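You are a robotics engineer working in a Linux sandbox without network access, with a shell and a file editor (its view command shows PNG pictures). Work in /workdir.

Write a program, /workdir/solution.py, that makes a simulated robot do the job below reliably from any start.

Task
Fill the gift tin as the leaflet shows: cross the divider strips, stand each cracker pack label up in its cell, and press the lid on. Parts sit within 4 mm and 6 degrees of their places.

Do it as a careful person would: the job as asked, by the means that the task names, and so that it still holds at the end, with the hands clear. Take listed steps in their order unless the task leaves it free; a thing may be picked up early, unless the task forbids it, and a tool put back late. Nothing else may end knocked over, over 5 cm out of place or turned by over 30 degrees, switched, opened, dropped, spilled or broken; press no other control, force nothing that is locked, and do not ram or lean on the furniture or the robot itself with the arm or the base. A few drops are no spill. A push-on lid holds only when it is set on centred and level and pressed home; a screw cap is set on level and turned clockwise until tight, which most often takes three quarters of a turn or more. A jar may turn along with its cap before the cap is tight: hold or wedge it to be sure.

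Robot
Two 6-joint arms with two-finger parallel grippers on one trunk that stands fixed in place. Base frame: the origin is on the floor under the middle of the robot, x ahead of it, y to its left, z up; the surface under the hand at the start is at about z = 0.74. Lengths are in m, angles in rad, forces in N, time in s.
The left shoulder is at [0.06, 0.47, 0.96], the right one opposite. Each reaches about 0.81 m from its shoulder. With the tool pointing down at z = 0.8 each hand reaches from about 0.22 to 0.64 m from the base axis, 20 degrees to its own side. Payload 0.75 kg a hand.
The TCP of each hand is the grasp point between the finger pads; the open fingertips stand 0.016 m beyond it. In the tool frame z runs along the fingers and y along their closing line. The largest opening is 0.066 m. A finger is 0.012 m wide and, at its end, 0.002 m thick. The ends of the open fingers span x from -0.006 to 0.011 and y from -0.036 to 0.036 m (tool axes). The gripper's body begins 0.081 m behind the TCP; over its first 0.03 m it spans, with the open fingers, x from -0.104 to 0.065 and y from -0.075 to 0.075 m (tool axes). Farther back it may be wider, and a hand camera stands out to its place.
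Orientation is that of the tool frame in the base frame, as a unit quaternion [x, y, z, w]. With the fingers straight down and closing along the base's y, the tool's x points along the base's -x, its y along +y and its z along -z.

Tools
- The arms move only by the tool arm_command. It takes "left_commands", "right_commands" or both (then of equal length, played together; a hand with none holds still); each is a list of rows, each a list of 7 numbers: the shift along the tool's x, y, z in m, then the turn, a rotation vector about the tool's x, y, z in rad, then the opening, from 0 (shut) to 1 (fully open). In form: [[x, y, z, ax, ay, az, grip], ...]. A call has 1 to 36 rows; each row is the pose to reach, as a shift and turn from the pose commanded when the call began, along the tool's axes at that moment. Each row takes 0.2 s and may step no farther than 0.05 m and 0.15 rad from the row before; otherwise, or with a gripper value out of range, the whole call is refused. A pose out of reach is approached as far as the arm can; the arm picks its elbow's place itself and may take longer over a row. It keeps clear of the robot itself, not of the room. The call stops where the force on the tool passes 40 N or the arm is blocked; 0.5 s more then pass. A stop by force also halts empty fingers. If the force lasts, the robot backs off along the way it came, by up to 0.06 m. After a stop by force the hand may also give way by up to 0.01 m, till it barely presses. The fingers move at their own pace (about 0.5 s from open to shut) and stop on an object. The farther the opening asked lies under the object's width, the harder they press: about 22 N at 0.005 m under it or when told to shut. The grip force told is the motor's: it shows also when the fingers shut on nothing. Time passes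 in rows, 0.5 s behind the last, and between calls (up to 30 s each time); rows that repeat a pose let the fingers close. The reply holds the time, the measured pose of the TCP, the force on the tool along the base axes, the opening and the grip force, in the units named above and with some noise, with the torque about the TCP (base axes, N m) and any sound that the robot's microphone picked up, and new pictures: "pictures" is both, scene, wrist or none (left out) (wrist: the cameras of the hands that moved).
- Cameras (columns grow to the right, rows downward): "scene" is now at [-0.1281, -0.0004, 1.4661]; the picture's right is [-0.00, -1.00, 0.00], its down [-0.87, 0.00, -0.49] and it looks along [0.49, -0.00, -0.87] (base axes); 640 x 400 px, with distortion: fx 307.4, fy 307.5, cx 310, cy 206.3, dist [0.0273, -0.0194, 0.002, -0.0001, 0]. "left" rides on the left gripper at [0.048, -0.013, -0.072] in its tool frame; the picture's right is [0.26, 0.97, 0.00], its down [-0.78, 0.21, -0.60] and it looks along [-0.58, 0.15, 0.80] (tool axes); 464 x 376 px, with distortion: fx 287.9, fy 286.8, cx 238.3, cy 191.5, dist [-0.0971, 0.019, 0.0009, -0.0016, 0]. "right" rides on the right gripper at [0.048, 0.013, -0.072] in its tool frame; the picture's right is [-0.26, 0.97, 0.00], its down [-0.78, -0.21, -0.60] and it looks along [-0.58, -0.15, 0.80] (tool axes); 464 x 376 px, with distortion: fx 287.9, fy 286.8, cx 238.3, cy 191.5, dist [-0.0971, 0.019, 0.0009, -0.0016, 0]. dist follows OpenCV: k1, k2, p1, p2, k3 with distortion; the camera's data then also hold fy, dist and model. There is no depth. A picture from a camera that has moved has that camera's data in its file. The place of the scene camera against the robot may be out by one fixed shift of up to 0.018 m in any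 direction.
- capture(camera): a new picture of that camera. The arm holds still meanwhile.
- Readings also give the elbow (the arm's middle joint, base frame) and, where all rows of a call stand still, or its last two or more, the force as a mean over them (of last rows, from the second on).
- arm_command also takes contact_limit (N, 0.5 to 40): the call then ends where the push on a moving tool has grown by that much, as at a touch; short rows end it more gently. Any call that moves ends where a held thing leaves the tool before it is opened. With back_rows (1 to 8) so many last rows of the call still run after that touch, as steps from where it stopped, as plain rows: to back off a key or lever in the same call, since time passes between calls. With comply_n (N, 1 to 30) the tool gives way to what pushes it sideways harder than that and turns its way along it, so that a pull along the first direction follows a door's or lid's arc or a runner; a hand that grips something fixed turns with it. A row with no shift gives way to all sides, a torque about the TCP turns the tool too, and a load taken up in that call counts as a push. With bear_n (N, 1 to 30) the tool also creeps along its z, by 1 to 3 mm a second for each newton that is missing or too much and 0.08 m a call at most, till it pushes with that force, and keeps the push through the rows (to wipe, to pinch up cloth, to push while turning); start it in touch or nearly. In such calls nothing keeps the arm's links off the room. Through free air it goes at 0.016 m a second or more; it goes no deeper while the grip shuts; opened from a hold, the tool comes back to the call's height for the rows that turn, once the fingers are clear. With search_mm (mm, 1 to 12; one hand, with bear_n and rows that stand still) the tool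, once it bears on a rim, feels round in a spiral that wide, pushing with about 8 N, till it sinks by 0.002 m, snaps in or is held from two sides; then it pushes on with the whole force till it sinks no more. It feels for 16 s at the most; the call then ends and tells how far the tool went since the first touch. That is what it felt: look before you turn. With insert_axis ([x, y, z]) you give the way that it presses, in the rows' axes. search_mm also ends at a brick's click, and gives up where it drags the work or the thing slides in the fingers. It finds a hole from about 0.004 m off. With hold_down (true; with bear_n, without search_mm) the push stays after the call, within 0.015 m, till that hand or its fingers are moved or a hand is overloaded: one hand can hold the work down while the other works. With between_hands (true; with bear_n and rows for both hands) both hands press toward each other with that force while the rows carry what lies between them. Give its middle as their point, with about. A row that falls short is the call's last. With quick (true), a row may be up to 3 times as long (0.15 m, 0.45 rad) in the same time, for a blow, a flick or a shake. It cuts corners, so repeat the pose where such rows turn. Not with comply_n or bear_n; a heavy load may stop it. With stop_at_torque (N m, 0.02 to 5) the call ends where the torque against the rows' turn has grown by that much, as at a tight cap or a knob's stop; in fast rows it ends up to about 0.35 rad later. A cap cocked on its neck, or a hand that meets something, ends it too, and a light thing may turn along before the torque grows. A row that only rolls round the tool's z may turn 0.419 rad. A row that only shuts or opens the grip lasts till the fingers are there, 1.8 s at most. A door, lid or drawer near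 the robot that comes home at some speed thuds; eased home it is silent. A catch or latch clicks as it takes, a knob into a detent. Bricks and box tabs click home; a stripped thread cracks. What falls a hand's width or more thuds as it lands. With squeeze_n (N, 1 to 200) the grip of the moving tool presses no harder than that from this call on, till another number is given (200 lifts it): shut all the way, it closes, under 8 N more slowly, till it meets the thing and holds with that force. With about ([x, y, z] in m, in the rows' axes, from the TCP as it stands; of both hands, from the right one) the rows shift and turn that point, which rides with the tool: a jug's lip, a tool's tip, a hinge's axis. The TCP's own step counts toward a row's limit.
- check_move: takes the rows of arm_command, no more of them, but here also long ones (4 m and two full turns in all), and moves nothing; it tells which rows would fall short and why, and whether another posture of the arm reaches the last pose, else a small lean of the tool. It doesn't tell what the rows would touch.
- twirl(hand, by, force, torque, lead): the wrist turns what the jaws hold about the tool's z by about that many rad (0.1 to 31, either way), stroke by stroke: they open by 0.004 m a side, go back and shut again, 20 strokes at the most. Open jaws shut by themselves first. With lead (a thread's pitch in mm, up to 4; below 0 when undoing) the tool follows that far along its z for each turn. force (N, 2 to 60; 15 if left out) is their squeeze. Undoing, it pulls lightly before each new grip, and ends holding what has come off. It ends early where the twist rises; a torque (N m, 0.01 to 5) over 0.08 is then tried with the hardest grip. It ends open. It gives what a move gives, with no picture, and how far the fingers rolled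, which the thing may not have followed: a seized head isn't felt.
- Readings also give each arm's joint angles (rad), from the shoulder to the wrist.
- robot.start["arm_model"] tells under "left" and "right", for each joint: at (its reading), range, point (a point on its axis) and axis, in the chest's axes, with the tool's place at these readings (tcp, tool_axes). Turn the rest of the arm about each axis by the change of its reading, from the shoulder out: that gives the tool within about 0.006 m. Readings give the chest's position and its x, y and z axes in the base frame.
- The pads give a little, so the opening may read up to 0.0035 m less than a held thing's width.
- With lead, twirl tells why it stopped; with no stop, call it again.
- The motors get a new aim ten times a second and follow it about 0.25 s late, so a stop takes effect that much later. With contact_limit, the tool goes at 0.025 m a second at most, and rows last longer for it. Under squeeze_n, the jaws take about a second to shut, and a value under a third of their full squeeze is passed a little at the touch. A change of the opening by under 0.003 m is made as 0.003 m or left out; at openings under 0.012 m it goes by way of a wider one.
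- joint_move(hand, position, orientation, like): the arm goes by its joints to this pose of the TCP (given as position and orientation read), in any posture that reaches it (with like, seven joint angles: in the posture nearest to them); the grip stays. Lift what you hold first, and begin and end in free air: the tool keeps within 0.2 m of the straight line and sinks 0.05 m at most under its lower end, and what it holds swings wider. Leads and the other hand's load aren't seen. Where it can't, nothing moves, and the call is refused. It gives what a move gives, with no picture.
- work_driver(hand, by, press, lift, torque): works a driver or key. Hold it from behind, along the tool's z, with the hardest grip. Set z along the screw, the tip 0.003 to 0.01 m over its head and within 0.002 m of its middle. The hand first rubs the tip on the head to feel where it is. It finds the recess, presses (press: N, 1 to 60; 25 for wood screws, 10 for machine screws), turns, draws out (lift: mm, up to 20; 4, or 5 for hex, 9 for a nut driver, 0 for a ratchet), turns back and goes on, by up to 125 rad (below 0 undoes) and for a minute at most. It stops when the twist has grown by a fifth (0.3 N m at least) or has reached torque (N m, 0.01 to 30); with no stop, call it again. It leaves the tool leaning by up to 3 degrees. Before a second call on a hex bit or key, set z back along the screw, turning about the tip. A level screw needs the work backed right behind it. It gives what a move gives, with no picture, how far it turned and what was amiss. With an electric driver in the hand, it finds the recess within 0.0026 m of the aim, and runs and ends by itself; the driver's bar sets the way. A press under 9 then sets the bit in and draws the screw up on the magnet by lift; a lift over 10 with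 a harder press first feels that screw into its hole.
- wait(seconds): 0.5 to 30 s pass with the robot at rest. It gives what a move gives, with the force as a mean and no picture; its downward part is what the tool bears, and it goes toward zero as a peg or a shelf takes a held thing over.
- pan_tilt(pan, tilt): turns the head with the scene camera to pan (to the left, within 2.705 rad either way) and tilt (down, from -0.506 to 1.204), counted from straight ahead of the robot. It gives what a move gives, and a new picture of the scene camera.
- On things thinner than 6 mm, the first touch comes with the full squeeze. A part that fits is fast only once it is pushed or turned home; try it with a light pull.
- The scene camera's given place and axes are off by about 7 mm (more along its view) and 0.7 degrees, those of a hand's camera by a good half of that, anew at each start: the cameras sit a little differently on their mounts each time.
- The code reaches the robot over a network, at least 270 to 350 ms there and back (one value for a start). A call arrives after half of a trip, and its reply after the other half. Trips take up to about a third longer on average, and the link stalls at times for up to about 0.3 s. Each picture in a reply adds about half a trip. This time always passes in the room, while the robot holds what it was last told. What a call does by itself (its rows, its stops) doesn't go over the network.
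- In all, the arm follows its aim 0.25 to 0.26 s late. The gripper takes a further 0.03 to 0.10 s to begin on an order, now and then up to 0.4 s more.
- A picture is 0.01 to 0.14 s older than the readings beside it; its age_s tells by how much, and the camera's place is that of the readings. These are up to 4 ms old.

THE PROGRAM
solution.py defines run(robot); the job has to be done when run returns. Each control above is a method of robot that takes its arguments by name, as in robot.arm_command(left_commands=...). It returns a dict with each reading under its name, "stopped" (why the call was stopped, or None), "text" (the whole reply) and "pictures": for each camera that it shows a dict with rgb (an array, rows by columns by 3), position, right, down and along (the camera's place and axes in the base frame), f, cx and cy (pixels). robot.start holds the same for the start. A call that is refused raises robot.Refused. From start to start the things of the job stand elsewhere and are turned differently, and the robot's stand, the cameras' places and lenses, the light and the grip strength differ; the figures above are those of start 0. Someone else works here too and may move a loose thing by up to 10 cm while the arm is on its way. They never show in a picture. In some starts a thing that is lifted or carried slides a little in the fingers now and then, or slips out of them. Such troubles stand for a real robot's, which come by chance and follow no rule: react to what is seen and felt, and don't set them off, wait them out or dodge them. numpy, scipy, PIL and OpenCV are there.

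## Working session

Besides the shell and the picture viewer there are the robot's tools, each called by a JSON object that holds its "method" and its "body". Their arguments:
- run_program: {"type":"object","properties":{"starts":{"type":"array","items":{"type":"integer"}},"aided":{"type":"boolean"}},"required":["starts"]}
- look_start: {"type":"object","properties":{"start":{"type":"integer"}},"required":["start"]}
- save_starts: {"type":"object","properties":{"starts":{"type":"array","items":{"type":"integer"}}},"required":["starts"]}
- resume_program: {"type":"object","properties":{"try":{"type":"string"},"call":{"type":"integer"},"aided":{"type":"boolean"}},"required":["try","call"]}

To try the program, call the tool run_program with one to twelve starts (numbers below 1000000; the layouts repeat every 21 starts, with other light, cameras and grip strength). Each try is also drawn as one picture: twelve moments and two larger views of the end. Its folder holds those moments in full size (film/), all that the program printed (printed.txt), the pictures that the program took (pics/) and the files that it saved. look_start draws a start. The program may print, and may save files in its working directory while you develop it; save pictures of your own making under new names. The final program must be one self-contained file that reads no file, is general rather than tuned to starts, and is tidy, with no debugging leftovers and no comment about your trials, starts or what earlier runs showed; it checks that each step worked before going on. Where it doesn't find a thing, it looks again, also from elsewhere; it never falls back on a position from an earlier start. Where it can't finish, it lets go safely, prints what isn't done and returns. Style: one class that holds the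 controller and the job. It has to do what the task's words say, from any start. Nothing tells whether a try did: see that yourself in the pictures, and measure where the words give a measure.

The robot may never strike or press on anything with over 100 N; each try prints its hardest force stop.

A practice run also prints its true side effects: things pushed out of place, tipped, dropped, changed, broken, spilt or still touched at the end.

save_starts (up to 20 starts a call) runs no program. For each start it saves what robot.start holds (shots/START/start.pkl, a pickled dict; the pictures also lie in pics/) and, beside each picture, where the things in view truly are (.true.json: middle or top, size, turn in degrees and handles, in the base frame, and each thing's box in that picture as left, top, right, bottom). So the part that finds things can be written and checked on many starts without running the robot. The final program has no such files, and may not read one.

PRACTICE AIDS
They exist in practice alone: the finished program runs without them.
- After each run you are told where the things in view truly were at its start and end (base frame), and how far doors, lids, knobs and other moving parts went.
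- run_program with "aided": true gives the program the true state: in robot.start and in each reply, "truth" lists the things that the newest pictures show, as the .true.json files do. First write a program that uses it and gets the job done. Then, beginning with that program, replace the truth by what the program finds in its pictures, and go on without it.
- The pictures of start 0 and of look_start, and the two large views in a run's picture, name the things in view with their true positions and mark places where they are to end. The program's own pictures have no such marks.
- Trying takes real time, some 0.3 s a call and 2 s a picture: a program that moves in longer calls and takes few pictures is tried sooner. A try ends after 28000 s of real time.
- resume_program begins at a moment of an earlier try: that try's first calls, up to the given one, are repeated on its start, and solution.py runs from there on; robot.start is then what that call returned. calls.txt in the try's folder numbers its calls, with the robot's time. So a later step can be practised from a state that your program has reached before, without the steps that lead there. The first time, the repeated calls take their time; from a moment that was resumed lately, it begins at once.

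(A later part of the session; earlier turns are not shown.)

```bash
cd /workdir; cat src/e_plan.py src/f_job.py
```

```text
    # Planning.

    def whim(self):
        """A chance share of a plan's cost, by which a step that keeps failing is tried in other ways."""
        return self.random.uniform(0, 0.25 * max(0, self.setbacks - 1))

    def pack_tops(self, tin, but=None):
        loose = [pack.top for pack in self.packs if pack is not but]
        return loose + [self.cell_top(cell, tin) for cell in self.filled]

    def cell_top(self, cell, tin):
        return carry(tin, [cell[0] * CELL, cell[1] * CELL, TIN_FLOOR + PACK_HEIGHT])

    def headroom(self, poses, opening, margin, tin=None, tops=(), rack=True, lid=True):
        """How far the hand at these poses stays above all within `margin` of it; with no opening, but for its fingers."""
        hand = hand_points(opening) if opening else np.vstack(hand_parts(0)[1:])
        points = np.vstack([carry(pose, hand) for pose in poses])
        margin = np.tile(margin + 0.012 * (hand[:, 2] < -0.06), len(poses))

        def gap(pose, half):
            return (np.abs(carry(inv(pose), points)[:, :2]) - half).max(1)

        zones = [(points[:, 0] - PLATE_EDGE, PLATE_TOP - TABLE), (SEALER_EDGE - points[:, 1], 0.1),
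                 (0.33 - points[:, 1], 0.026), (gap(self.block, BLOCK_HALF), 0.06)]
        zones += [(norm(points[:, :2] - top[:2], axis=1) - PACK_RADIUS, top[2] - TABLE) for top in tops]
        if rack:
            zones.append((gap(self.place("rack"), RACK_HALF), RACK_TOP if self.racked else 0.02))
        if lid:
            zones.append((gap(self.place("lid"), LID_HALF), TIN_HEIGHT))
        if tin is not None:
            zones += [(np.maximum(gap(tin, TIN_OUTER), -gap(tin, TIN_INNER)), TIN_HEIGHT),
                      (gap(tin, TIN_OUTER), TIN_FLOOR + STRIP_HEIGHT * (self.seated > 1))]
        return (points[:, 2] - TABLE - np.max([(gaps < margin) * height for gaps, height in zones], 0)).min()

    def strip_pose(self, strip):
        return self.place("rack") @ shift([0, (1.5 - strip) * RACK_PITCH, RACK_TOP])

    def plan_seat(self, held, seat, tin):
        """Which way round the right hand best sets a strip, held at `held`, into its seat."""
        plans = []
        for half_turn, askew in product(QUARTERS[::2], (STRIP_ASKEW, -STRIP_ASKEW)):
            pose, turned = (tin @ SEATS[seat] @ half_turn @ frame(turn(Z, angle)) @ inv(held) for angle in (0, askew))
            path = self.route("right", [raised(pose, STRIP_LIFT), raised(turned, STRIP_LIFT), pose], margin=0.02)
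            if path is not None and path[:, 4].min() > 0 and self.headroom([pose], 0.014, 0.003, tin) > 0.004:
                cost = strain(path) + 0.02 * np.abs(path[:, 5]).max()
                plans.append(Record(cost=cost, seat=SEATS[seat] @ half_turn, askew=askew))
        return min(plans, key=cost_of, default=None)

    def plan_strip(self, strip, seat, tin):
        """How the right hand holds a strip so that it reaches both the rack and the seat."""
        best = None
        choices = product((0, 0.012, -0.012, 0.047, -0.047), np.arange(-6, 7) * 0.1, (0, np.pi))
        for offset, lean, heading in sorted(choices, key=lambda choice: 8 * abs(choice[0]) + abs(choice[1])):
            cost = 8 * abs(offset) + abs(lean)
            if best and cost > best.cost:
                break
            hold = pinch(upright([offset, 0, -STRIP_GRIP_DEPTH], heading), lean)
            pose = self.strip_pose(strip) @ hold
            path = self.route("right", [hover(pose), pose, raised(pose, 0.08)])
            ending = path is not None and path[:, 4].min() > 0 and self.plan_seat(inv(hold), seat, tin)
            if ending and self.headroom([pose], 0.024, 0.004, tin, self.pack_tops(tin), rack=False) > 0.004:
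                cost += strain(path) + ending.cost + 0.02 * abs(path[0, 5])
                if not best or cost < best.cost:
                    best = Record(cost=cost, hold=hold)
        return best

    def plan_strips(self, tin, count):
        """The strips for the next `count` seats with their plans, chosen so that the hardest of them is easiest."""
        @cache
        def plan(strip, seat):
            return self.plan_strip(strip, seat, tin) if self.slots_up[strip] == (seat < 2) else None

        held = [self.plan_seat(load.pose, self.seated, tin) for load in self.load.values() if load and load.kind == "strip"]
        seats = range(self.seated + len(held), min(4, self.seated + count))
        best = Record(cost=np.inf, strips=None, plans=None)
        for strips in permutations(self.racked, len(seats)) if all(held) else ():
            if all(map(plan, strips[::-1], seats[::-1])):
                plans = held + list(map(plan, strips, seats))
                best = min(best, Record(cost=max(plan.cost for plan in plans), strips=strips, plans=plans), key=cost_of)
        return best

    def pack_grips(self, top, hands, tin, tops, steepest=1.0):
        """The ways to take a pack whose top is at `top`, easiest first; the last ones stretch the arm to its limit."""
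        leans = sorted(np.arange(-9, 10) * 0.11, key=lambda lean: abs(lean) + 0.3 * max(0, lean - 0.3))
        for lean, short in [(lean, 0) for lean in leans] + list(product((-0.88, 0.88, -0.99, 0.99), (0.004,))) + [(-0.99, 0.01), (0.99, 0.01)]:
            grips, hold = [], pack_hold(lean, short)
            for hand, bearing in product(hands if abs(lean) <= steepest else (), np.arange(0.5, 24) * np.pi / 12):
                heading = bearing + np.arctan2(*(top - SHOULDER[hand])[1::-1])
                pose = upright(top, heading) @ hold
                if norm(pose[:3, 3] - HAND * pose[:3, 2] - SHOULDER[hand]) > UPPER_ARM + FOREARM:
                    continue
                path = self.route(hand, [hover(pose), pose, raised(pose, PACK_LIFT)], margin=0 if short else 0.05)
                if path is None or path[:, 4].min() < (0.1 if short else 0.2):
                    continue
                margin = next((m for m in (0.014, 0.006) if self.headroom([pose], WIDEST, m, tin, tops) > 0.005), None)
                if margin:
                    cost = abs(lean) + strain(path) + 0.03 * abs(path[0, 5]) + 0.2 * (margin < 0.01) + self.whim()
                    grips.append(Record(cost=cost, hand=hand, heading=heading, hold=hold, lean=lean))
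            for hand in hands:
                yield from sorted((grip for grip in grips if grip.hand == hand), key=cost_of)[:1]

    def plan_drop(self, hand, held, top, tin, tops):
        """How the hand stands a pack, held at `held`, with its top at `top`, and from how high it lets go."""
        plans = []
        for heading in yaw_of(tin) + np.arange(16) * np.pi / 8:
            pose = upright(top, heading) @ inv(held)
            path = self.route(hand, [raised(pose, PACK_LIFT), pose], margin=0.04)
            if path is not None and path[:, 4].min() > 0.2:
                height = max(0.0015, 0.001 - self.headroom([pose], PACK_RELEASE, 0.002, tin, tops))
                outward = norm(carry(inv(tin) @ pose, self.mount[hand][:3, 3])[:2]) - norm(carry(inv(tin), top)[:2])
                cost = 70 * height + strain(path) + 0.03 * abs(path[0, 5]) + 2 * outward + 0.1
                if height < 0.018:
                    plans.append(Record(cost=cost + self.whim(), heading=heading, height=height))
        return min(plans, key=cost_of, default=None)

    def plan_pack(self, top, cells, hands, tin, tops):
        """The best grip with which a pack goes straight from `top` into one of these cells."""
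        best = None
        for grip in self.pack_grips(top, hands, tin, tops, steepest=0.6):
            if best and abs(grip.lean) > best.cost:
                break
            for cell in cells if grip.lean < 0.4 else ():
                drop = self.plan_drop(grip.hand, inv(grip.hold), self.cell_top(cell, tin), tin, tops)
                if drop and (not best or grip.cost + drop.cost < best.cost):
                    best = Record(cost=grip.cost + drop.cost, grip=grip, cell=cell)
        return best

    def bare_table(self, spot):
        """Whether the last picture from the head shows nothing but the table around this spot."""
        grid = level_grid(spot, 0.04, 0.008, TABLE)
        colours = sample(tints(self.scene), project(self.scene, carry(inv(self.camera(self.scene)), grid)))
        return shade_shares(colours)[..., 0].mean() > 0.93

    def stray_grips(self, stray, tin, tops):
        """The ways to take a pack that lies anyhow; first come those with which it can be stood up in one go."""
        choices = []
        for (cost, hold, rest), spin in product(stray_holds(), np.arange(24) * np.pi / 12):
            pose = stray.pose @ upright((0, 0, 0), spin) @ hold
            if pose[2, 2] < -0.5:
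                choices.append((cost + 2 * (1 + pose[2, 2]) + 2 * abs(pose[2, 1]) + self.whim(), pose, rest @ hold))
        for _, pose, hold in sorted(choices, key=lambda choice: choice[0]):
            poses = [hover(pose), pose @ shift(-0.04 * Z), pose]
            opening = next((opening for opening, margin in ((WIDEST, 0.004), (0.06, 0.002), (0.055, 0.001))
                            if self.headroom(poses[1:], opening, margin, tin, tops) > 0.002), None)
            for hand in self.free_hands() if opening else ():
                path = self.route(hand, poses + [raised(pose, PACK_LIFT)], margin=0.03)
                if path is not None and path[:, 4].min() > 0.15:
                    yield Record(hand=hand, pose=pose, hold=hold, opening=opening)

    def plan_aside(self, grips, flavour, way, tops):
        """One of the grips and a free spot, off the tin's `way`, from which the pack is easy to put in later."""
        spots = level_grid((0.4, 0), (0.15, 0.48), 0.03, TABLE + PACK_HEIGHT).reshape(-1, 3)
        boxes = [(pose, TIN_OUTER) for pose in way] + [(self.place("rack"), RACK_HALF), (self.place("lid"), LID_HALF)]
        room = np.min([(np.abs(carry(inv(pose), spots)[:, :2]) - half).max(1) for pose, half in boxes]
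                      + [norm(spots[:, :2] - top[:2], axis=1) - PACK_RADIUS for top in self.pack_tops(way[0])], 0)
        order = np.argsort(norm(spots[:, :2] - [0.3, 0.3], axis=1) - 2 * np.minimum(room, 0.075))
        spots = [spot for spot in spots[order][room[order] > 0.05] if self.bare_table(spot)]
        for grip in grips:
            for spot in spots:
                drop = self.plan_drop(grip.hand, inv(grip.hold), spot, way[0], tops)
                if drop and drop.height < 0.003 and self.plan_pack(spot, self.open_cells(flavour), HANDS, way[-1], tops):
                    return Record(grip=grip, spot=spot)
        return None

    def in_the_way(self, poses, opening, but=None):
        """The loose packs that the hand would touch at these poses."""
        points = np.vstack([carry(pose, hand_points(opening)) for pose in poses])
        low = points[points[:, 2] < TABLE + PACK_HEIGHT + 0.005, :2]
        return [pack for pack in self.packs if pack is not but and np.any(norm(low - pack.top[:2], axis=1) < PACK_RADIUS + 0.018)]

    def plan_cover(self, held, near, tin):
        """From which side the right hand, coming from the joint angles `near`, hooks the lid held at `held` over the tin."""
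        plans, start = [], self.tool("right", near)
        for quarter, slope in product(range(4), (0.12, 0.18)):
            end = tin @ lid_hooked(quarter, slope) @ inv(held)
            away = shift(0.025 * (tin @ QUARTERS[quarter])[:3, 0]) @ end
            poses = between(start, raised(end, LID_CARRY - end[2, 3]), np.linspace(0, 1, 12)) + [end, away, raised(away, 0.08)]
            path = self.route("right", poses, near, 0.03)
            if path is not None and np.abs(path[:, 4]).min() > 0.2 and self.headroom([end, away], 0, 0.002, tin, lid=False) > 0.004:
                cost = strain(path) + 0.1 * np.abs(path[0] - path[-1]).sum() + 4 * (slope - 0.12)
                plans.append(Record(cost=cost, quarter=quarter, slope=slope))
        return min(plans, key=cost_of, default=None)

    def plan_lid(self, tin):
        """By which edge, and with which bend of the wrist, the right hand takes the lid to the tin."""
        plans = []
        for quarter, slant, flip, pitch, roll in product(QUARTERS, (0, 0.3, -0.3, 0.6, -0.6), (1, -1), (0.3, 0.45), (0, np.pi)):
            hold = quarter @ lid_hold(slant, flip, pitch)
            pose = self.place("lid") @ hold
            away = shift(-0.03 * pose[:3, 2]) @ pose
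            path = self.route("right", [raised(away, 0.08), away, pose, raised(pose, LID_CARRY - pose[2, 3])], roll * np.eye(6)[3], 0.03)
            if path is None or np.abs(path[:, 4]).min() < 0.2 or self.headroom([pose, away], 0, 0.002, tin) < 0.002:
                continue
            held = inv(lid_hold(slant, flip, 0))
            ending = self.plan_cover(held, path[-1], tin)
            if ending:
                cost = strain(path) + ending.cost + 0.4 * abs(slant) + 0.1 * (path[0, 4] < 0) + 2 * (pitch - 0.3)
                plans.append(Record(cost=cost + self.whim(), hold=hold, held=held, near=path[0]))
        return min(plans, key=cost_of, default=None)

    def awkwardness(self, tin, stages, limit):
        """How hard these stages of the job would be with the tin standing there; infinite beyond `limit`."""
        worst = self.plan_strips(tin, 4 if "strips" in stages else 1).cost if "strip" in stages else 0
        if worst > limit:
            return np.inf
        holds = [inv(pack_hold(lean)) for lean in (0.11, 0.22)]
        for cell in (cell for flavour in CELLS for cell in self.open_cells(flavour) if "packs" in stages):
            if not any(self.plan_drop("left", held, self.cell_top(cell, tin), tin, []) for held in holds):
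                return np.inf
        return worst if "lid" not in stages or self.plan_lid(tin) else np.inf

    def tin_room(self, tin):
        """The gap between the tin at this pose and the rack, the lid or the robot's plate."""
        rim = carry(tin, TIN_OUTLINE)
        gaps = [(np.abs(carry(inv(self.place(thing)), rim)[:, :2]) - half).max(1).min()
                for thing, half in (("rack", RACK_HALF), ("lid", LID_HALF))]
        return min(*gaps, rim[:, 0].min() - PLATE_EDGE)

    def plan_drag(self, way, hands):
        """By which wall a hand draws the tin along `way`, and which packs have to go first."""
        plans = []
        offsets, depth = ((CELL / 2, -CELL / 2), 0.002) if self.filled else ((0, 0.045, -0.045, 0.065, -0.065), 0.011)
        for offset, lean, heading in product(offsets, np.arange(-5, 6) * 0.17, (1, -1)):
            grip = pinch(upright([TIN_OUTER - 0.001, offset, TIN_HEIGHT - depth], heading * np.pi / 2), lean)
            fingers = carry(grip, hand_parts(0.024)[0])
            if np.abs(fingers[fingers[:, 2] < TIN_HEIGHT + 0.003, 1]).max() > TIN_INNER - 0.005:
                continue
            for hand, quarter in product(hands, QUARTERS):
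                poses = [tin @ quarter @ grip for tin in way]
                path = self.route(hand, [hover(poses[0])] + poses + [hover(poses[-1])], margin=0.05)
< truncated lines 232-598 >
...elf.rack_model()) for view in views), "the rack isn't where it was")
        pose = self.strip_pose(strip) @ plan.hold
        self.swing(hand, self.solve(hand, hover(pose)))
        self.opening[hand] = 0.024
        self.glide(hand, raised(pose, 0.032), tolerance=0.0015)
        self.glide(hand, pose, 0.005, 0.001)
        self.grasp(hand, "strip")
        held = inv(self.tool(hand)) @ self.strip_pose(strip)
        held[1, 3] = 0
        self.load[hand] = Record(kind="strip", pose=held, home=self.strip_pose(strip))
        self.racked.remove(strip)
        self.loosen("rack", 0.002, 0.01)
        self.glide(hand, raised(pose, 0.02), 0.005)
        self.glide(hand, raised(pose, 0.08))

    def watch_tin(self, hand="left", sides=((-0.4, 0.7), (0.6, 0.6), (-0.8, 0.1))):
        """Slanting pictures of the tin from these sides (as for the left hand), clear of the other arm."""
        middle = carry(self.place("tin"), 0.07 * Z)
        for x, y in sides:
            q = self.viewpoint(hand, middle, [x, -SIDE[hand] * y, 1], 0.27, None, self.other_hand(hand))
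            if q is not None:
                self.swing(hand, q)
                yield self.picture(hand)
                self.park(hand)

    def see_tin(self, view):
        return self.see(self.behind_loads(view), "tin", self.tin_model())

    def sight_across_strip(self, hand):
        """Measures how the strip lies in the hand, in a picture of its face that also shows the tin."""
        strip = self.tool(hand) @ self.load[hand].pose
        along, face = strip[:2, 0], strip[:2, 1] * np.sign(strip[:2, 1].sum())
        for view in self.watch_tin("left", (face, face + 0.6 * along, face - 0.6 * along)):
            require(self.see_tin(view), "the tin isn't where it was")
            for slide in (1, 3):
                spread = scatter([0.004 * slide, 0.0003, 0.004 * slide], [0.005, 0.06 * slide, 0.003])
                if self.see_load(whiteness(view), hand, strip_edges, spread):
                    return
        raise RuntimeError("the strip in the hand can't be seen")

    def set_strip(self):
        """Brings the strip in askew, so that its ends pass the rim, then turns it straight and slides it down its guides."""
        hand = "right"
        if not self.load[hand]:
            self.take_strip()
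        load = self.load[hand]
        plan = self.plan_seat(load.pose, self.seated, self.place("tin"))
        require(plan, "the strip's seat is out of reach")

        def seated(height, askew=0.0, aside=0.0):
            seat = self.place("tin") @ plan.seat
            outward = -np.sign(carry(inv(seat), SHOULDER[hand])[1])
            return seat @ upright([0, outward * aside, height], askew) @ inv(load.pose)

        for aside in (-0.0004, -0.0014, 0.0006, -0.0024, 0.0016):
            self.swing(hand, self.solve(hand, seated(STRIP_LIFT)))
            self.sight_across_strip(hand)
            self.glide(hand, seated(0.068, plan.askew), 0.008, 0.0015)
            self.glide(hand, seated(0.05, plan.askew), 0.005, 0.001)
            self.glide(hand, seated(0.05), 0.005, free=False)
            self.loosen("tin", 0.002, 0.015)
            require(any(self.see_tin(self.picture(camera)) for camera in (hand, "left")), "the tin isn't where it was")
            self.glide(hand, seated(0.039, 0, aside), 0.003, 0.001)
            if self.work_down(hand, seated(-0.001, 0, aside)):
                break
            for height, askew in ((0.05, 0), (0.05, plan.askew), (STRIP_LIFT, plan.askew)):
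                self.glide(hand, seated(height, askew), 0.004, free=False)
            self.loosen("tin", 0.004, 0.04)
        else:
            raise RuntimeError("the strip catches above its seat")
        self.let_go(hand, 0.014)
        self.loosen("tin", 0.002, 0.01)
        self.seated += 1
        self.park(hand)
        require(any(self.see_tin(view) and self.shows_strip(view, self.seated - 1) for view in self.watch_tin()),
                "the strip isn't in its seat")
        self.park("left")

    def set_pack(self, flavour):
        hand = self.holder("pack")
        if hand is None:
            tin = self.place("tin")
            packs = [pack for pack in self.packs if pack.flavour == flavour]
            require(packs, f"no {flavour} pack can be seen")
            plans = [(pack, self.plan_pack(pack.top, self.open_cells(flavour), HANDS, tin, self.pack_tops(tin, but=pack))) for pack in packs]
            if not any(plan for _, plan in plans):
                return self.set_aside(min(packs, key=lambda pack: pack.top[0]), [tin])
            pack, plan = max(((pack, plan) for pack, plan in plans if plan), key=lambda entry: entry[1].cost)
            self.take_pack(pack, plan.grip)
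            hand = plan.grip.hand
        self.lower_pack(hand)

    def lower_pack(self, hand):
        load = self.load[hand]

        def plan():
            tin = self.place("tin")
            drops = [(cell, self.plan_drop(hand, load.pose, self.cell_top(cell, tin), tin, self.pack_tops(tin)))
                     for cell in self.open_cells(load.flavour)]
            require(any(drop for _, drop in drops), "the pack's cell is out of reach")
            return min(((cell, drop) for cell, drop in drops if drop), key=lambda entry: entry[1].cost)

        def standing(height):
            return raised(upright(self.cell_top(cell, self.place("tin")), drop.heading) @ inv(load.pose), height)

        for _ in range(3):
            (cell, drop), held = plan(), load.pose
            self.swing(hand, self.solve(hand, standing(PACK_LIFT)))
            view = self.check_pack(hand)
            if norm(carry(load.pose, SHAPES["pack"]) - carry(held, SHAPES["pack"]), axis=1).max() < 0.004:
                break
        if not self.see_tin(view):
            other = HANDS[hand == "left"]
            require(any(map(self.see_tin, self.watch_tin(other))), "the tin isn't where it was")
            self.park(other)
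        self.glide(hand, standing(0.065), 0.008, 0.0012)
        self.glide(hand, standing(0.04), 0.007, 0.001)
        for height in (0.028, drop.height):
            require(self.sinks_to(hand, standing(height)), "the pack catches above its cell")
        self.settle(hand, standing(drop.height), 0.0008, free=False)
        self.let_go(hand, PACK_RELEASE)
        self.loosen("tin", 0.001, 0.005)
        views = self.views_of(hand, self.cell_top(cell, self.place("tin")), 0.2)
        require(any(self.shows_pack(view, cell) for view in views), "the pack doesn't stand in its cell")
        self.filled[cell] = load.flavour

    def check_filling(self):
        """Sees to it that all nine packs still stand in their cells."""
        self.park("right")
        unseen = list(self.filled)
        for view in filter(self.see_tin, self.watch_tin("left", ((0, 0.1), (0.5, 0.3), (-0.4, 0.3)))):
            unseen = [cell for cell in unseen if not self.shows_pack(view, cell)]
            if not unseen:
                return self.park("left")
        self.filled = {cell: flavour for cell, flavour in self.filled.items() if cell not in unseen}
        raise RuntimeError("not all packs can be seen in their cells")

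    def take_lid(self):
        hand = "right"
        self.opening[hand] = WIDEST
        middle = self.place("lid")[:3, 3]
        self.swing(hand, self.viewpoint(hand, middle, [-0.2, 0, 1], 0.25, 0))
        require(any(self.see(view, "lid", lid_edges) for view in self.views_of(hand, middle, 0.25)), "the lid isn't where it was")
        plan = self.plan_lid(self.place("tin"))
        require(plan, "the lid is out of reach")

        def holding(back=0.0):
            return self.place("lid") @ plan.hold @ shift(-back * Z)

        self.swing(hand, self.solve(hand, raised(holding(0.03), 0.08), plan.near))
        require(self.see(self.picture(hand), "lid", lid_edges, 0.4), "the lid isn't where it was")
        self.block = self.place("lid")
        self.opening[hand] = 0.045
        self.glide(hand, holding(0.025), 0.008)
        self.glide(hand, holding(), 0.004, 0.001)
        self.grasp(hand, "lid")
        self.load[hand] = Record(kind="lid", pose=plan.held, taken=holding())
        self.snapped = False
        for height in (0.03, 0.06, LID_CARRY - holding()[2, 3]):
            self.glide(hand, raised(holding(), height), 0.006)
            require(self.grips(hand, "lid"), "the lid sags in the fingers")

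    def return_lid(self, hand):
        """Lays the lid back on its block; one that sags is brought in higher, its far side beyond the block."""
        taken, now = self.load[hand].taken, self.tool(hand)
        if norm((now - taken)[:2, 3]) > 0.01:
            ahead = 0.035 * unit((self.block - taken)[:3, 3] * [1, 1, 0])
            way = [raised(taken, LID_CARRY - taken[2, 3])]
            if not self.grips(hand, "lid"):
                way = [shift(ahead + height * Z) @ taken for height in (0.17, 0.125)] + way
            self.glide(hand, raised(now, way[0][2, 3] - now[2, 3]), 0.006, free=False)
            for pose in way:
                self.glide(hand, pose, free=False)
        self.glide(hand, taken, 0.004, free=False)
        self.squeeze(hand, 0.045)
        self.load[hand] = None

    def lay_lid(self):
        hand = "right"
        load = self.load[hand]
        plan = self.plan_cover(load.pose, self.joints(hand), self.place("tin"))
        require(plan, "the lid can't be brought over the tin")

        def hooked(overshoot, height):
            return self.place("tin") @ lid_hooked(plan.quarter, plan.slope, overshoot, height) @ inv(load.pose)

        require(any(map(self.see_tin, self.watch_tin())), "the tin isn't where it was")
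        self.glide(hand, hooked(0.004, LID_CARRY - hooked(0, 0)[2, 3]), 0.012)
        for spread in (scatter(0.005, 0.05), scatter(0.002, 0.02)):
            require(self.grips(hand, "lid"), "the lid sags in the fingers")
            require(self.see_load(self.picture("left"), hand, lid_edges, spread), "the lid in the hand can't be seen")
            self.glide(hand, hooked(0.004, 0.022), 0.005, 0.0007)
        self.glide(hand, hooked(0.004, 0.004), 0.002, free=False)
        self.glide(hand, hooked(-0.003, 0.002), 0.002, free=False)
        self.squeeze(hand, 0.026)
        self.load[hand] = None
        away = shift(0.025 * (self.place("tin") @ QUARTERS[plan.quarter])[:3, 0]) @ self.tool(hand)
        self.glide(hand, raised(away, 0.002), 0.003, free=False)
        self.covered = True
        self.loosen("tin", 0.003, 0.02)
        self.glide(hand, raised(away, 0.08))
        self.park(hand)

    def lean(self, hand):
        """Leans down with the fingertips, harder and harder, till a little after the lid is heard to snap."""
        q = self.joints(hand)
        rest, give = self.lead(hand, q, np.zeros(6)), -jacobian(hand, q)[2] / STIFFNESS
        for push in np.arange(12, 70, 5):
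            aims = list(np.linspace(self.aim[hand], rest + push * give, 5)[1:])
            going = self.send(hand, aims + aims[-1:] * 3)
            if not going or self.reading[hand + "_force"][2] > (23 if self.snapped else 33):
                break
        self.send(hand, np.linspace(self.aim[hand], rest, 4)[1:])

    def sight_cover(self):
        """The pose of the lid that lies on the tin, in the tin's frame."""
        for view in self.watch_tin("left", ((0.8, 0.8), (-0.8, 0.8), (0, 0.7))):
            self.see(view, "tin", foot_edges)
            tin = inv(self.camera(view)) @ self.place("tin")
            for guess in (tin @ shift((LID_SEATED + 0.005) * Z), inv(self.camera(view)) @ self.place("lid")):
                fit = fit_model(view, guess, lid_edges, scatter(0.006, 0.04))
                if fit and fit.share > 0.6 and norm((inv(tin) @ fit.pose)[:2, 3]) < 0.08:
                    lid = inv(tin) @ fit.pose
                    return lid @ QUARTERS[round(-yaw_of(lid) / (np.pi / 2)) % 4]
        raise RuntimeError("the lid doesn't lie on the tin")

    def nudge_lid(self, lid):
        """Pushes the lid, which rests on the rim at `lid`, in from the side on which it hangs over and down."""
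        rims = [carry(inv(quarter) @ lid @ quarter, LID_HALF * X) for quarter in QUARTERS]
        side = max(range(4), key=lambda k: rims[k][0] - 0.5 * rims[k][2])
        along = np.clip(-2 * yaw_of(lid), -0.06, 0.06)
        touch = carry(lid @ QUARTERS[side], [LID_HALF + 0.01, along, -0.006])
        tin, outward = self.place("tin"), (self.place("tin") @ QUARTERS[side])[:3, 0]
        travel = max(0, touch @ QUARTERS[side][:3, 0] - LID_HALF - 0.01) + 0.004
        plans = []
        for hand, lean, facing in product(HANDS, (0, 0.25, 0.45, -0.2, -0.35), (1, -1)):
            pose = pinch(tin @ upright(touch, (side + 1 - facing) * np.pi / 2), facing * lean)
            start, end = shift(0.007 * outward) @ pose, shift(-travel * outward) @ pose
            path = self.route(hand, [raised(start, 0.06), start, end], margin=0.05)
            if path is not None and path[:, 4].min() > 0.2 and self.headroom([start], 0.001, 0.009, lid=False) > 0.008:
                plans.append(Record(cost=max(lean, -3 * lean) + strain(path) + 0.03 * abs(path[0, 5]) + (hand != "left"), hand=hand, start=start, end=end))
        require(plans, "the lid's edge is out of reach")
        plan = min(plans, key=cost_of)
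        self.park(HANDS[plan.hand == "left"])
        self.opening[plan.hand] = 0
        self.swing(plan.hand, self.solve(plan.hand, raised(plan.start, 0.06)))
        self.glide(plan.hand, raised(plan.start, 0.02), 0.008, 0.0015)
        self.glide(plan.hand, plan.start, 0.005, 0.001)
        self.glide(plan.hand, plan.end, 0.0015, free=False)
        self.glide(plan.hand, plan.start, 0.005)
        self.glide(plan.hand, raised(plan.start, 0.06))
        self.loosen("tin", 0.003, 0.02)
        self.opening[plan.hand] = WIDEST
        self.park("right")

    def press_lid(self):
        def lies_level(lid):
            return lid[2, 3] < LID_SEATED + 0.0035 and norm(lid[2, :2]) < 0.03

        hand, lid = "left", self.sight_cover()
        for _ in range(6):
            if not lies_level(lid):
                self.nudge_lid(lid)
                lid = self.sight_cover()
        require(lies_level(lid), "the lid rests on the rim")
        middle = carry(self.place("tin"), [*lid[:2, 3], LID_SEATED + 0.007])
        poses = (pinch(upright(middle, heading), 0) for heading in np.arange(8) * np.pi / 4)
        pose = min(poses, key=lambda pose: np.inf if (q := self.solve(hand, pose, margin=0.1)) is None else abs(q[5]))
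        self.opening[hand] = 0
        self.swing(hand, self.solve(hand, raised(pose, 0.05)))
        self.glide(hand, raised(pose, 0.012), 0.006, 0.002)
        self.glide(hand, raised(pose, -0.004), 0.002, free=False)
        self.lean(hand)
        self.glide(hand, raised(pose, 0.06))
        self.opening[hand] = WIDEST
        require(self.snapped and lies_level(self.sight_cover()), "the lid isn't home")
        self.closed = True
```

```bash
cd /workdir; cat src/g_work.py src/z_run.py; cat dev/spy.py; cat dev/e19.py; mkdir -p bak/src_042 && cp src/* bak/src_042/
```

```text
    # The job as a whole.

    def wake(self):
        """Takes both arms from where they start to their resting places and turns the head to the bench."""
        for hand in HANDS:
            self.view(hand, self.reading)
        self.call("pan_tilt", pan=0, tilt=1.0)
        for hand in HANDS:
            self.jump(hand, self.parking(hand))

    def withdraw(self, hand):
        """Takes the hand straight up and out of the way. It keeps a pack or a strip, but lays the lid back."""
        if self.load[hand]:
            self.send(hand, [self.aim[hand]] * 7)
            if self.reading[hand + "_opening"] < SHUT:
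                self.load[hand] = None
            elif self.load[hand].kind == "lid":
                self.return_lid(hand)
        if not self.load[hand] and self.opening[hand] == 0:
            self.squeeze(hand, min(WIDEST, self.reading[hand + "_opening"] + 0.012))
        lack = 0.01 - self.altitude(self.tool(hand), self.body(hand))
        if lack > 0 and not self.load[hand] and self.tool(hand)[2, 2] > -0.5:
            self.glide(hand, self.tool(hand) @ shift(-0.03 * Z), 0.005, free=False)
        if lack > 0:
            inward = unit((SHOULDER[hand] - self.tool(hand)[:3, 3]) * [1, 1, 0])
            goals = (shift(lack * (Z + slope * inward)) @ self.tool(hand) for slope in (0, 0.3, -0.3, 0.8))
            goal = next((goal for goal in goals if self.solve(hand, goal, self.joints(hand)) is not None), None)
            if goal is not None:
                self.glide(hand, goal, 0.006, free=False)
        if not self.load[hand]:
            self.opening[hand] = WIDEST
        self.park(hand)

    def withdraw_both(self, put_back=()):
        """Takes both hands out of the way; loads of the kinds in `put_back` go back to where they were taken."""
        for hand in sorted(HANDS, key=lambda hand: (hand != "left" or not self.holder("lid"), -self.tool(hand)[2, 3])):
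            self.withdraw(hand)
        for hand in filter(None, map(self.holder, put_back)):
            self.set_down(hand, self.load[hand].home)
            self.park(hand)

    def take_stock(self):
        """Finds all things anew, and stands up the packs that have fallen."""
        for _ in range(4):
            self.look_over()
            stray = next(filter(None, map(self.find_stray, self.wanting())), None)
            if stray is None:
                return
            self.right_stray(stray)
        raise RuntimeError("a fallen pack won't stand up")

    def next_step(self):
        flavour = next((flavour for flavour in CELLS if self.open_cells(flavour)), None)
        if self.seated < 4:
            self.bring_tin(["strip", "strips", "packs", "lid"])
            self.set_strip()
        elif flavour:
            self.bring_tin(["packs", "lid"])
            self.set_pack(flavour)
        elif self.covered:
            self.press_lid()
        else:
            self.bring_tin(["lid"])
            self.check_filling()
            self.take_lid()
            self.lay_lid()

    def undone(self):
        """The parts of the job that are still to do."""
        return ([f"divider strip {seat + 1}" for seat in range(self.seated, 4)]
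                + [f"a {flavour} pack" for flavour in CELLS for _ in self.open_cells(flavour)]
                + ["laying the lid on"] * (not self.covered) + ["pressing the lid home"] * (not self.closed))

    def attempt(self, *steps):
        """Runs the steps one after the other; tells whether they all went well."""
        try:
            for step in steps:
                step()
        except (RuntimeError, self.robot.Refused) as setback:
            print(f"Setback: {setback}.")
            return False
        return True

    def work(self):
        going, fewest = self.attempt(self.wake, self.take_stock), np.inf
        while not self.closed and self.setbacks < MOST_SETBACKS:
            if len(self.undone()) < fewest:
                fewest, self.setbacks = len(self.undone()), 0
            if going:
                going = self.attempt(self.next_step)
            else:
                self.setbacks += 1
                going = self.attempt(lambda: self.withdraw_both(["pack"] * (self.setbacks > 1)), self.take_stock)
        any(self.attempt(lambda: self.withdraw_both(["pack", "strip"])) for _ in range(3))
        print("The tin is filled and closed." if self.closed else f"Not done: {', '.join(self.undone())}.")


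def run(robot):
    GiftTinJob(robot).work()


import pickle, traceback, sys, time
np.set_printoptions(linewidth=200,suppress=True,precision=1)
class Spy:
    def __init__(s,r):
        s.r=r; s.start=r.start; s.Refused=r.Refused; s.log=[dict(tag='start',o=r.start)]; s.job=None; s.truth={}; s.np=0; s.note(r.start); s.notes=[]
    def note(s,o):
        s.np+=len(o.get('pictures') or {})
        if o.get('truth'): s.truth=o['truth']
    def where(s):
        f=sys._getframe(2); names=[]
        while f:
            if isinstance(f.f_locals.get('self'),GiftTinJob) and f.f_code.co_name not in('attempt','<lambda>','call','send','follow','picture','views_of','<genexpr>','go_look','run','work','settle','wrapped'): names.append(f.f_code.co_name)
            f=f.f_back
        return '/'.join(names[::-1][-3:])
    def __getattr__(s,n):
        def f(**k):
            o=getattr(s.r,n)(**k); j=s.job; s.note(o); tag=s.where()
            e=dict(tag=tag,call=n,o={**s.log[-1]['o'],'pictures':None,**o},k={a:(v if not a.endswith('commands') else v[-1]) for a,v in k.items()},aim=dict(j.aim),state=j.state.copy())
            e['job']=pickle.dumps({a:v for a,v in j.__dict__.items() if a not in('robot','reading','scene','wake')})
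            s.log.append(e)
            extra=[l[:160] for l in o['text'].split('\n') if 'sound' in l or 'heard' in l or 'reach' in l]
            if o.get('stopped') or [x for x in extra if 'snap' not in x]: print('!!',len(s.log)-1+s.log[0].get('offset',0),tag,(o['stopped'] or '')[:110],extra[:2])
            return o
        return f
def watch(name):
    plain=getattr(GiftTinJob,name)
    def wrapped(self,view,what,*a,**k):
        before=self.load[what].pose.copy() if name=='see_load' else None
        fit=plain(self,view,what,*a,**k); spy=self.robot
        spy.notes.append((len(spy.log)-1,spy.log[-1]['tag'],name,view.camera,what,fit,None if before is None else untwist(inv(before)@self.load[what].pose)))
        return fit
    setattr(GiftTinJob,name,wrapped)
watch('see'); watch('see_load')
def run(robot):
    spy=Spy(robot); job=GiftTinJob(spy); spy.job=job
    try: experiment(job,spy)
    except Exception: print('\n'.join(l[:150] for l in traceback.format_exc().split('\n') if '^^' not in l and 'File' not in l)[-500:])
    finally:
        pickle.dump(spy.log,open('log.pkl','wb')); pickle.dump(spy.notes,open('notes.pkl','wb')); print('calls',len(spy.log),'pics',spy.np)
def truth(spy,name): return [t for t in spy.truth if name in t['name']]

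def restore(job,run,call):
    L=pickle.load(open(f'/workdir/runs/{run}/log.pkl','rb')); off=L[0].get('offset',0); call-=off
    e=next(e for e in L[call::-1] if 'job' in e); job.__dict__.update(pickle.loads(e['job'])); job.aim=dict(L[call]['aim']); job.state=L[call]['state'].copy()
    job.reading={**L[call]['o'],**job.reading}; job.robot.log[0]['offset']=call+off; job.robot.log[0]['o']=job.reading
    e=next((e for e in L[call::-1] if 'scene' in (e['o'].get('pictures') or {})),None)
    if e: job.scene=job.view('scene',e['o'])

_fit=fit_pack
def fit_pack(sights,flavour,near,tops):
    f=_fit(sights,flavour,near,tops)
    if len(sights)>1:
        t=min(truth(SPY[0],flavour),key=lambda t:norm(t['centre']-f.middle),default=None)
        print('fit',len(SPY[0].log)-1+SPY[0].log[0].get('offset',0),flavour,'%.2f'%f.score,(f.middle*1000).round(),'tilt %.0f'%np.degrees(np.arccos(f.pose[2,2])),t and ((t['centre']-f.middle)*1000,t['tilt']))
    return f
_aside=GiftTinJob.plan_aside
def aside(self,*a):
    p=_aside(self,*a)
    if p and hasattr(p.grip,'opening'): print('grip',p.grip.hand,p.grip.opening,'along',p.grip.pose[:3,2],'ends',p.grip.hold[:3,2],p.grip.hold[:3,3]*1000)
    return p
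GiftTinJob.plan_aside=aside
```

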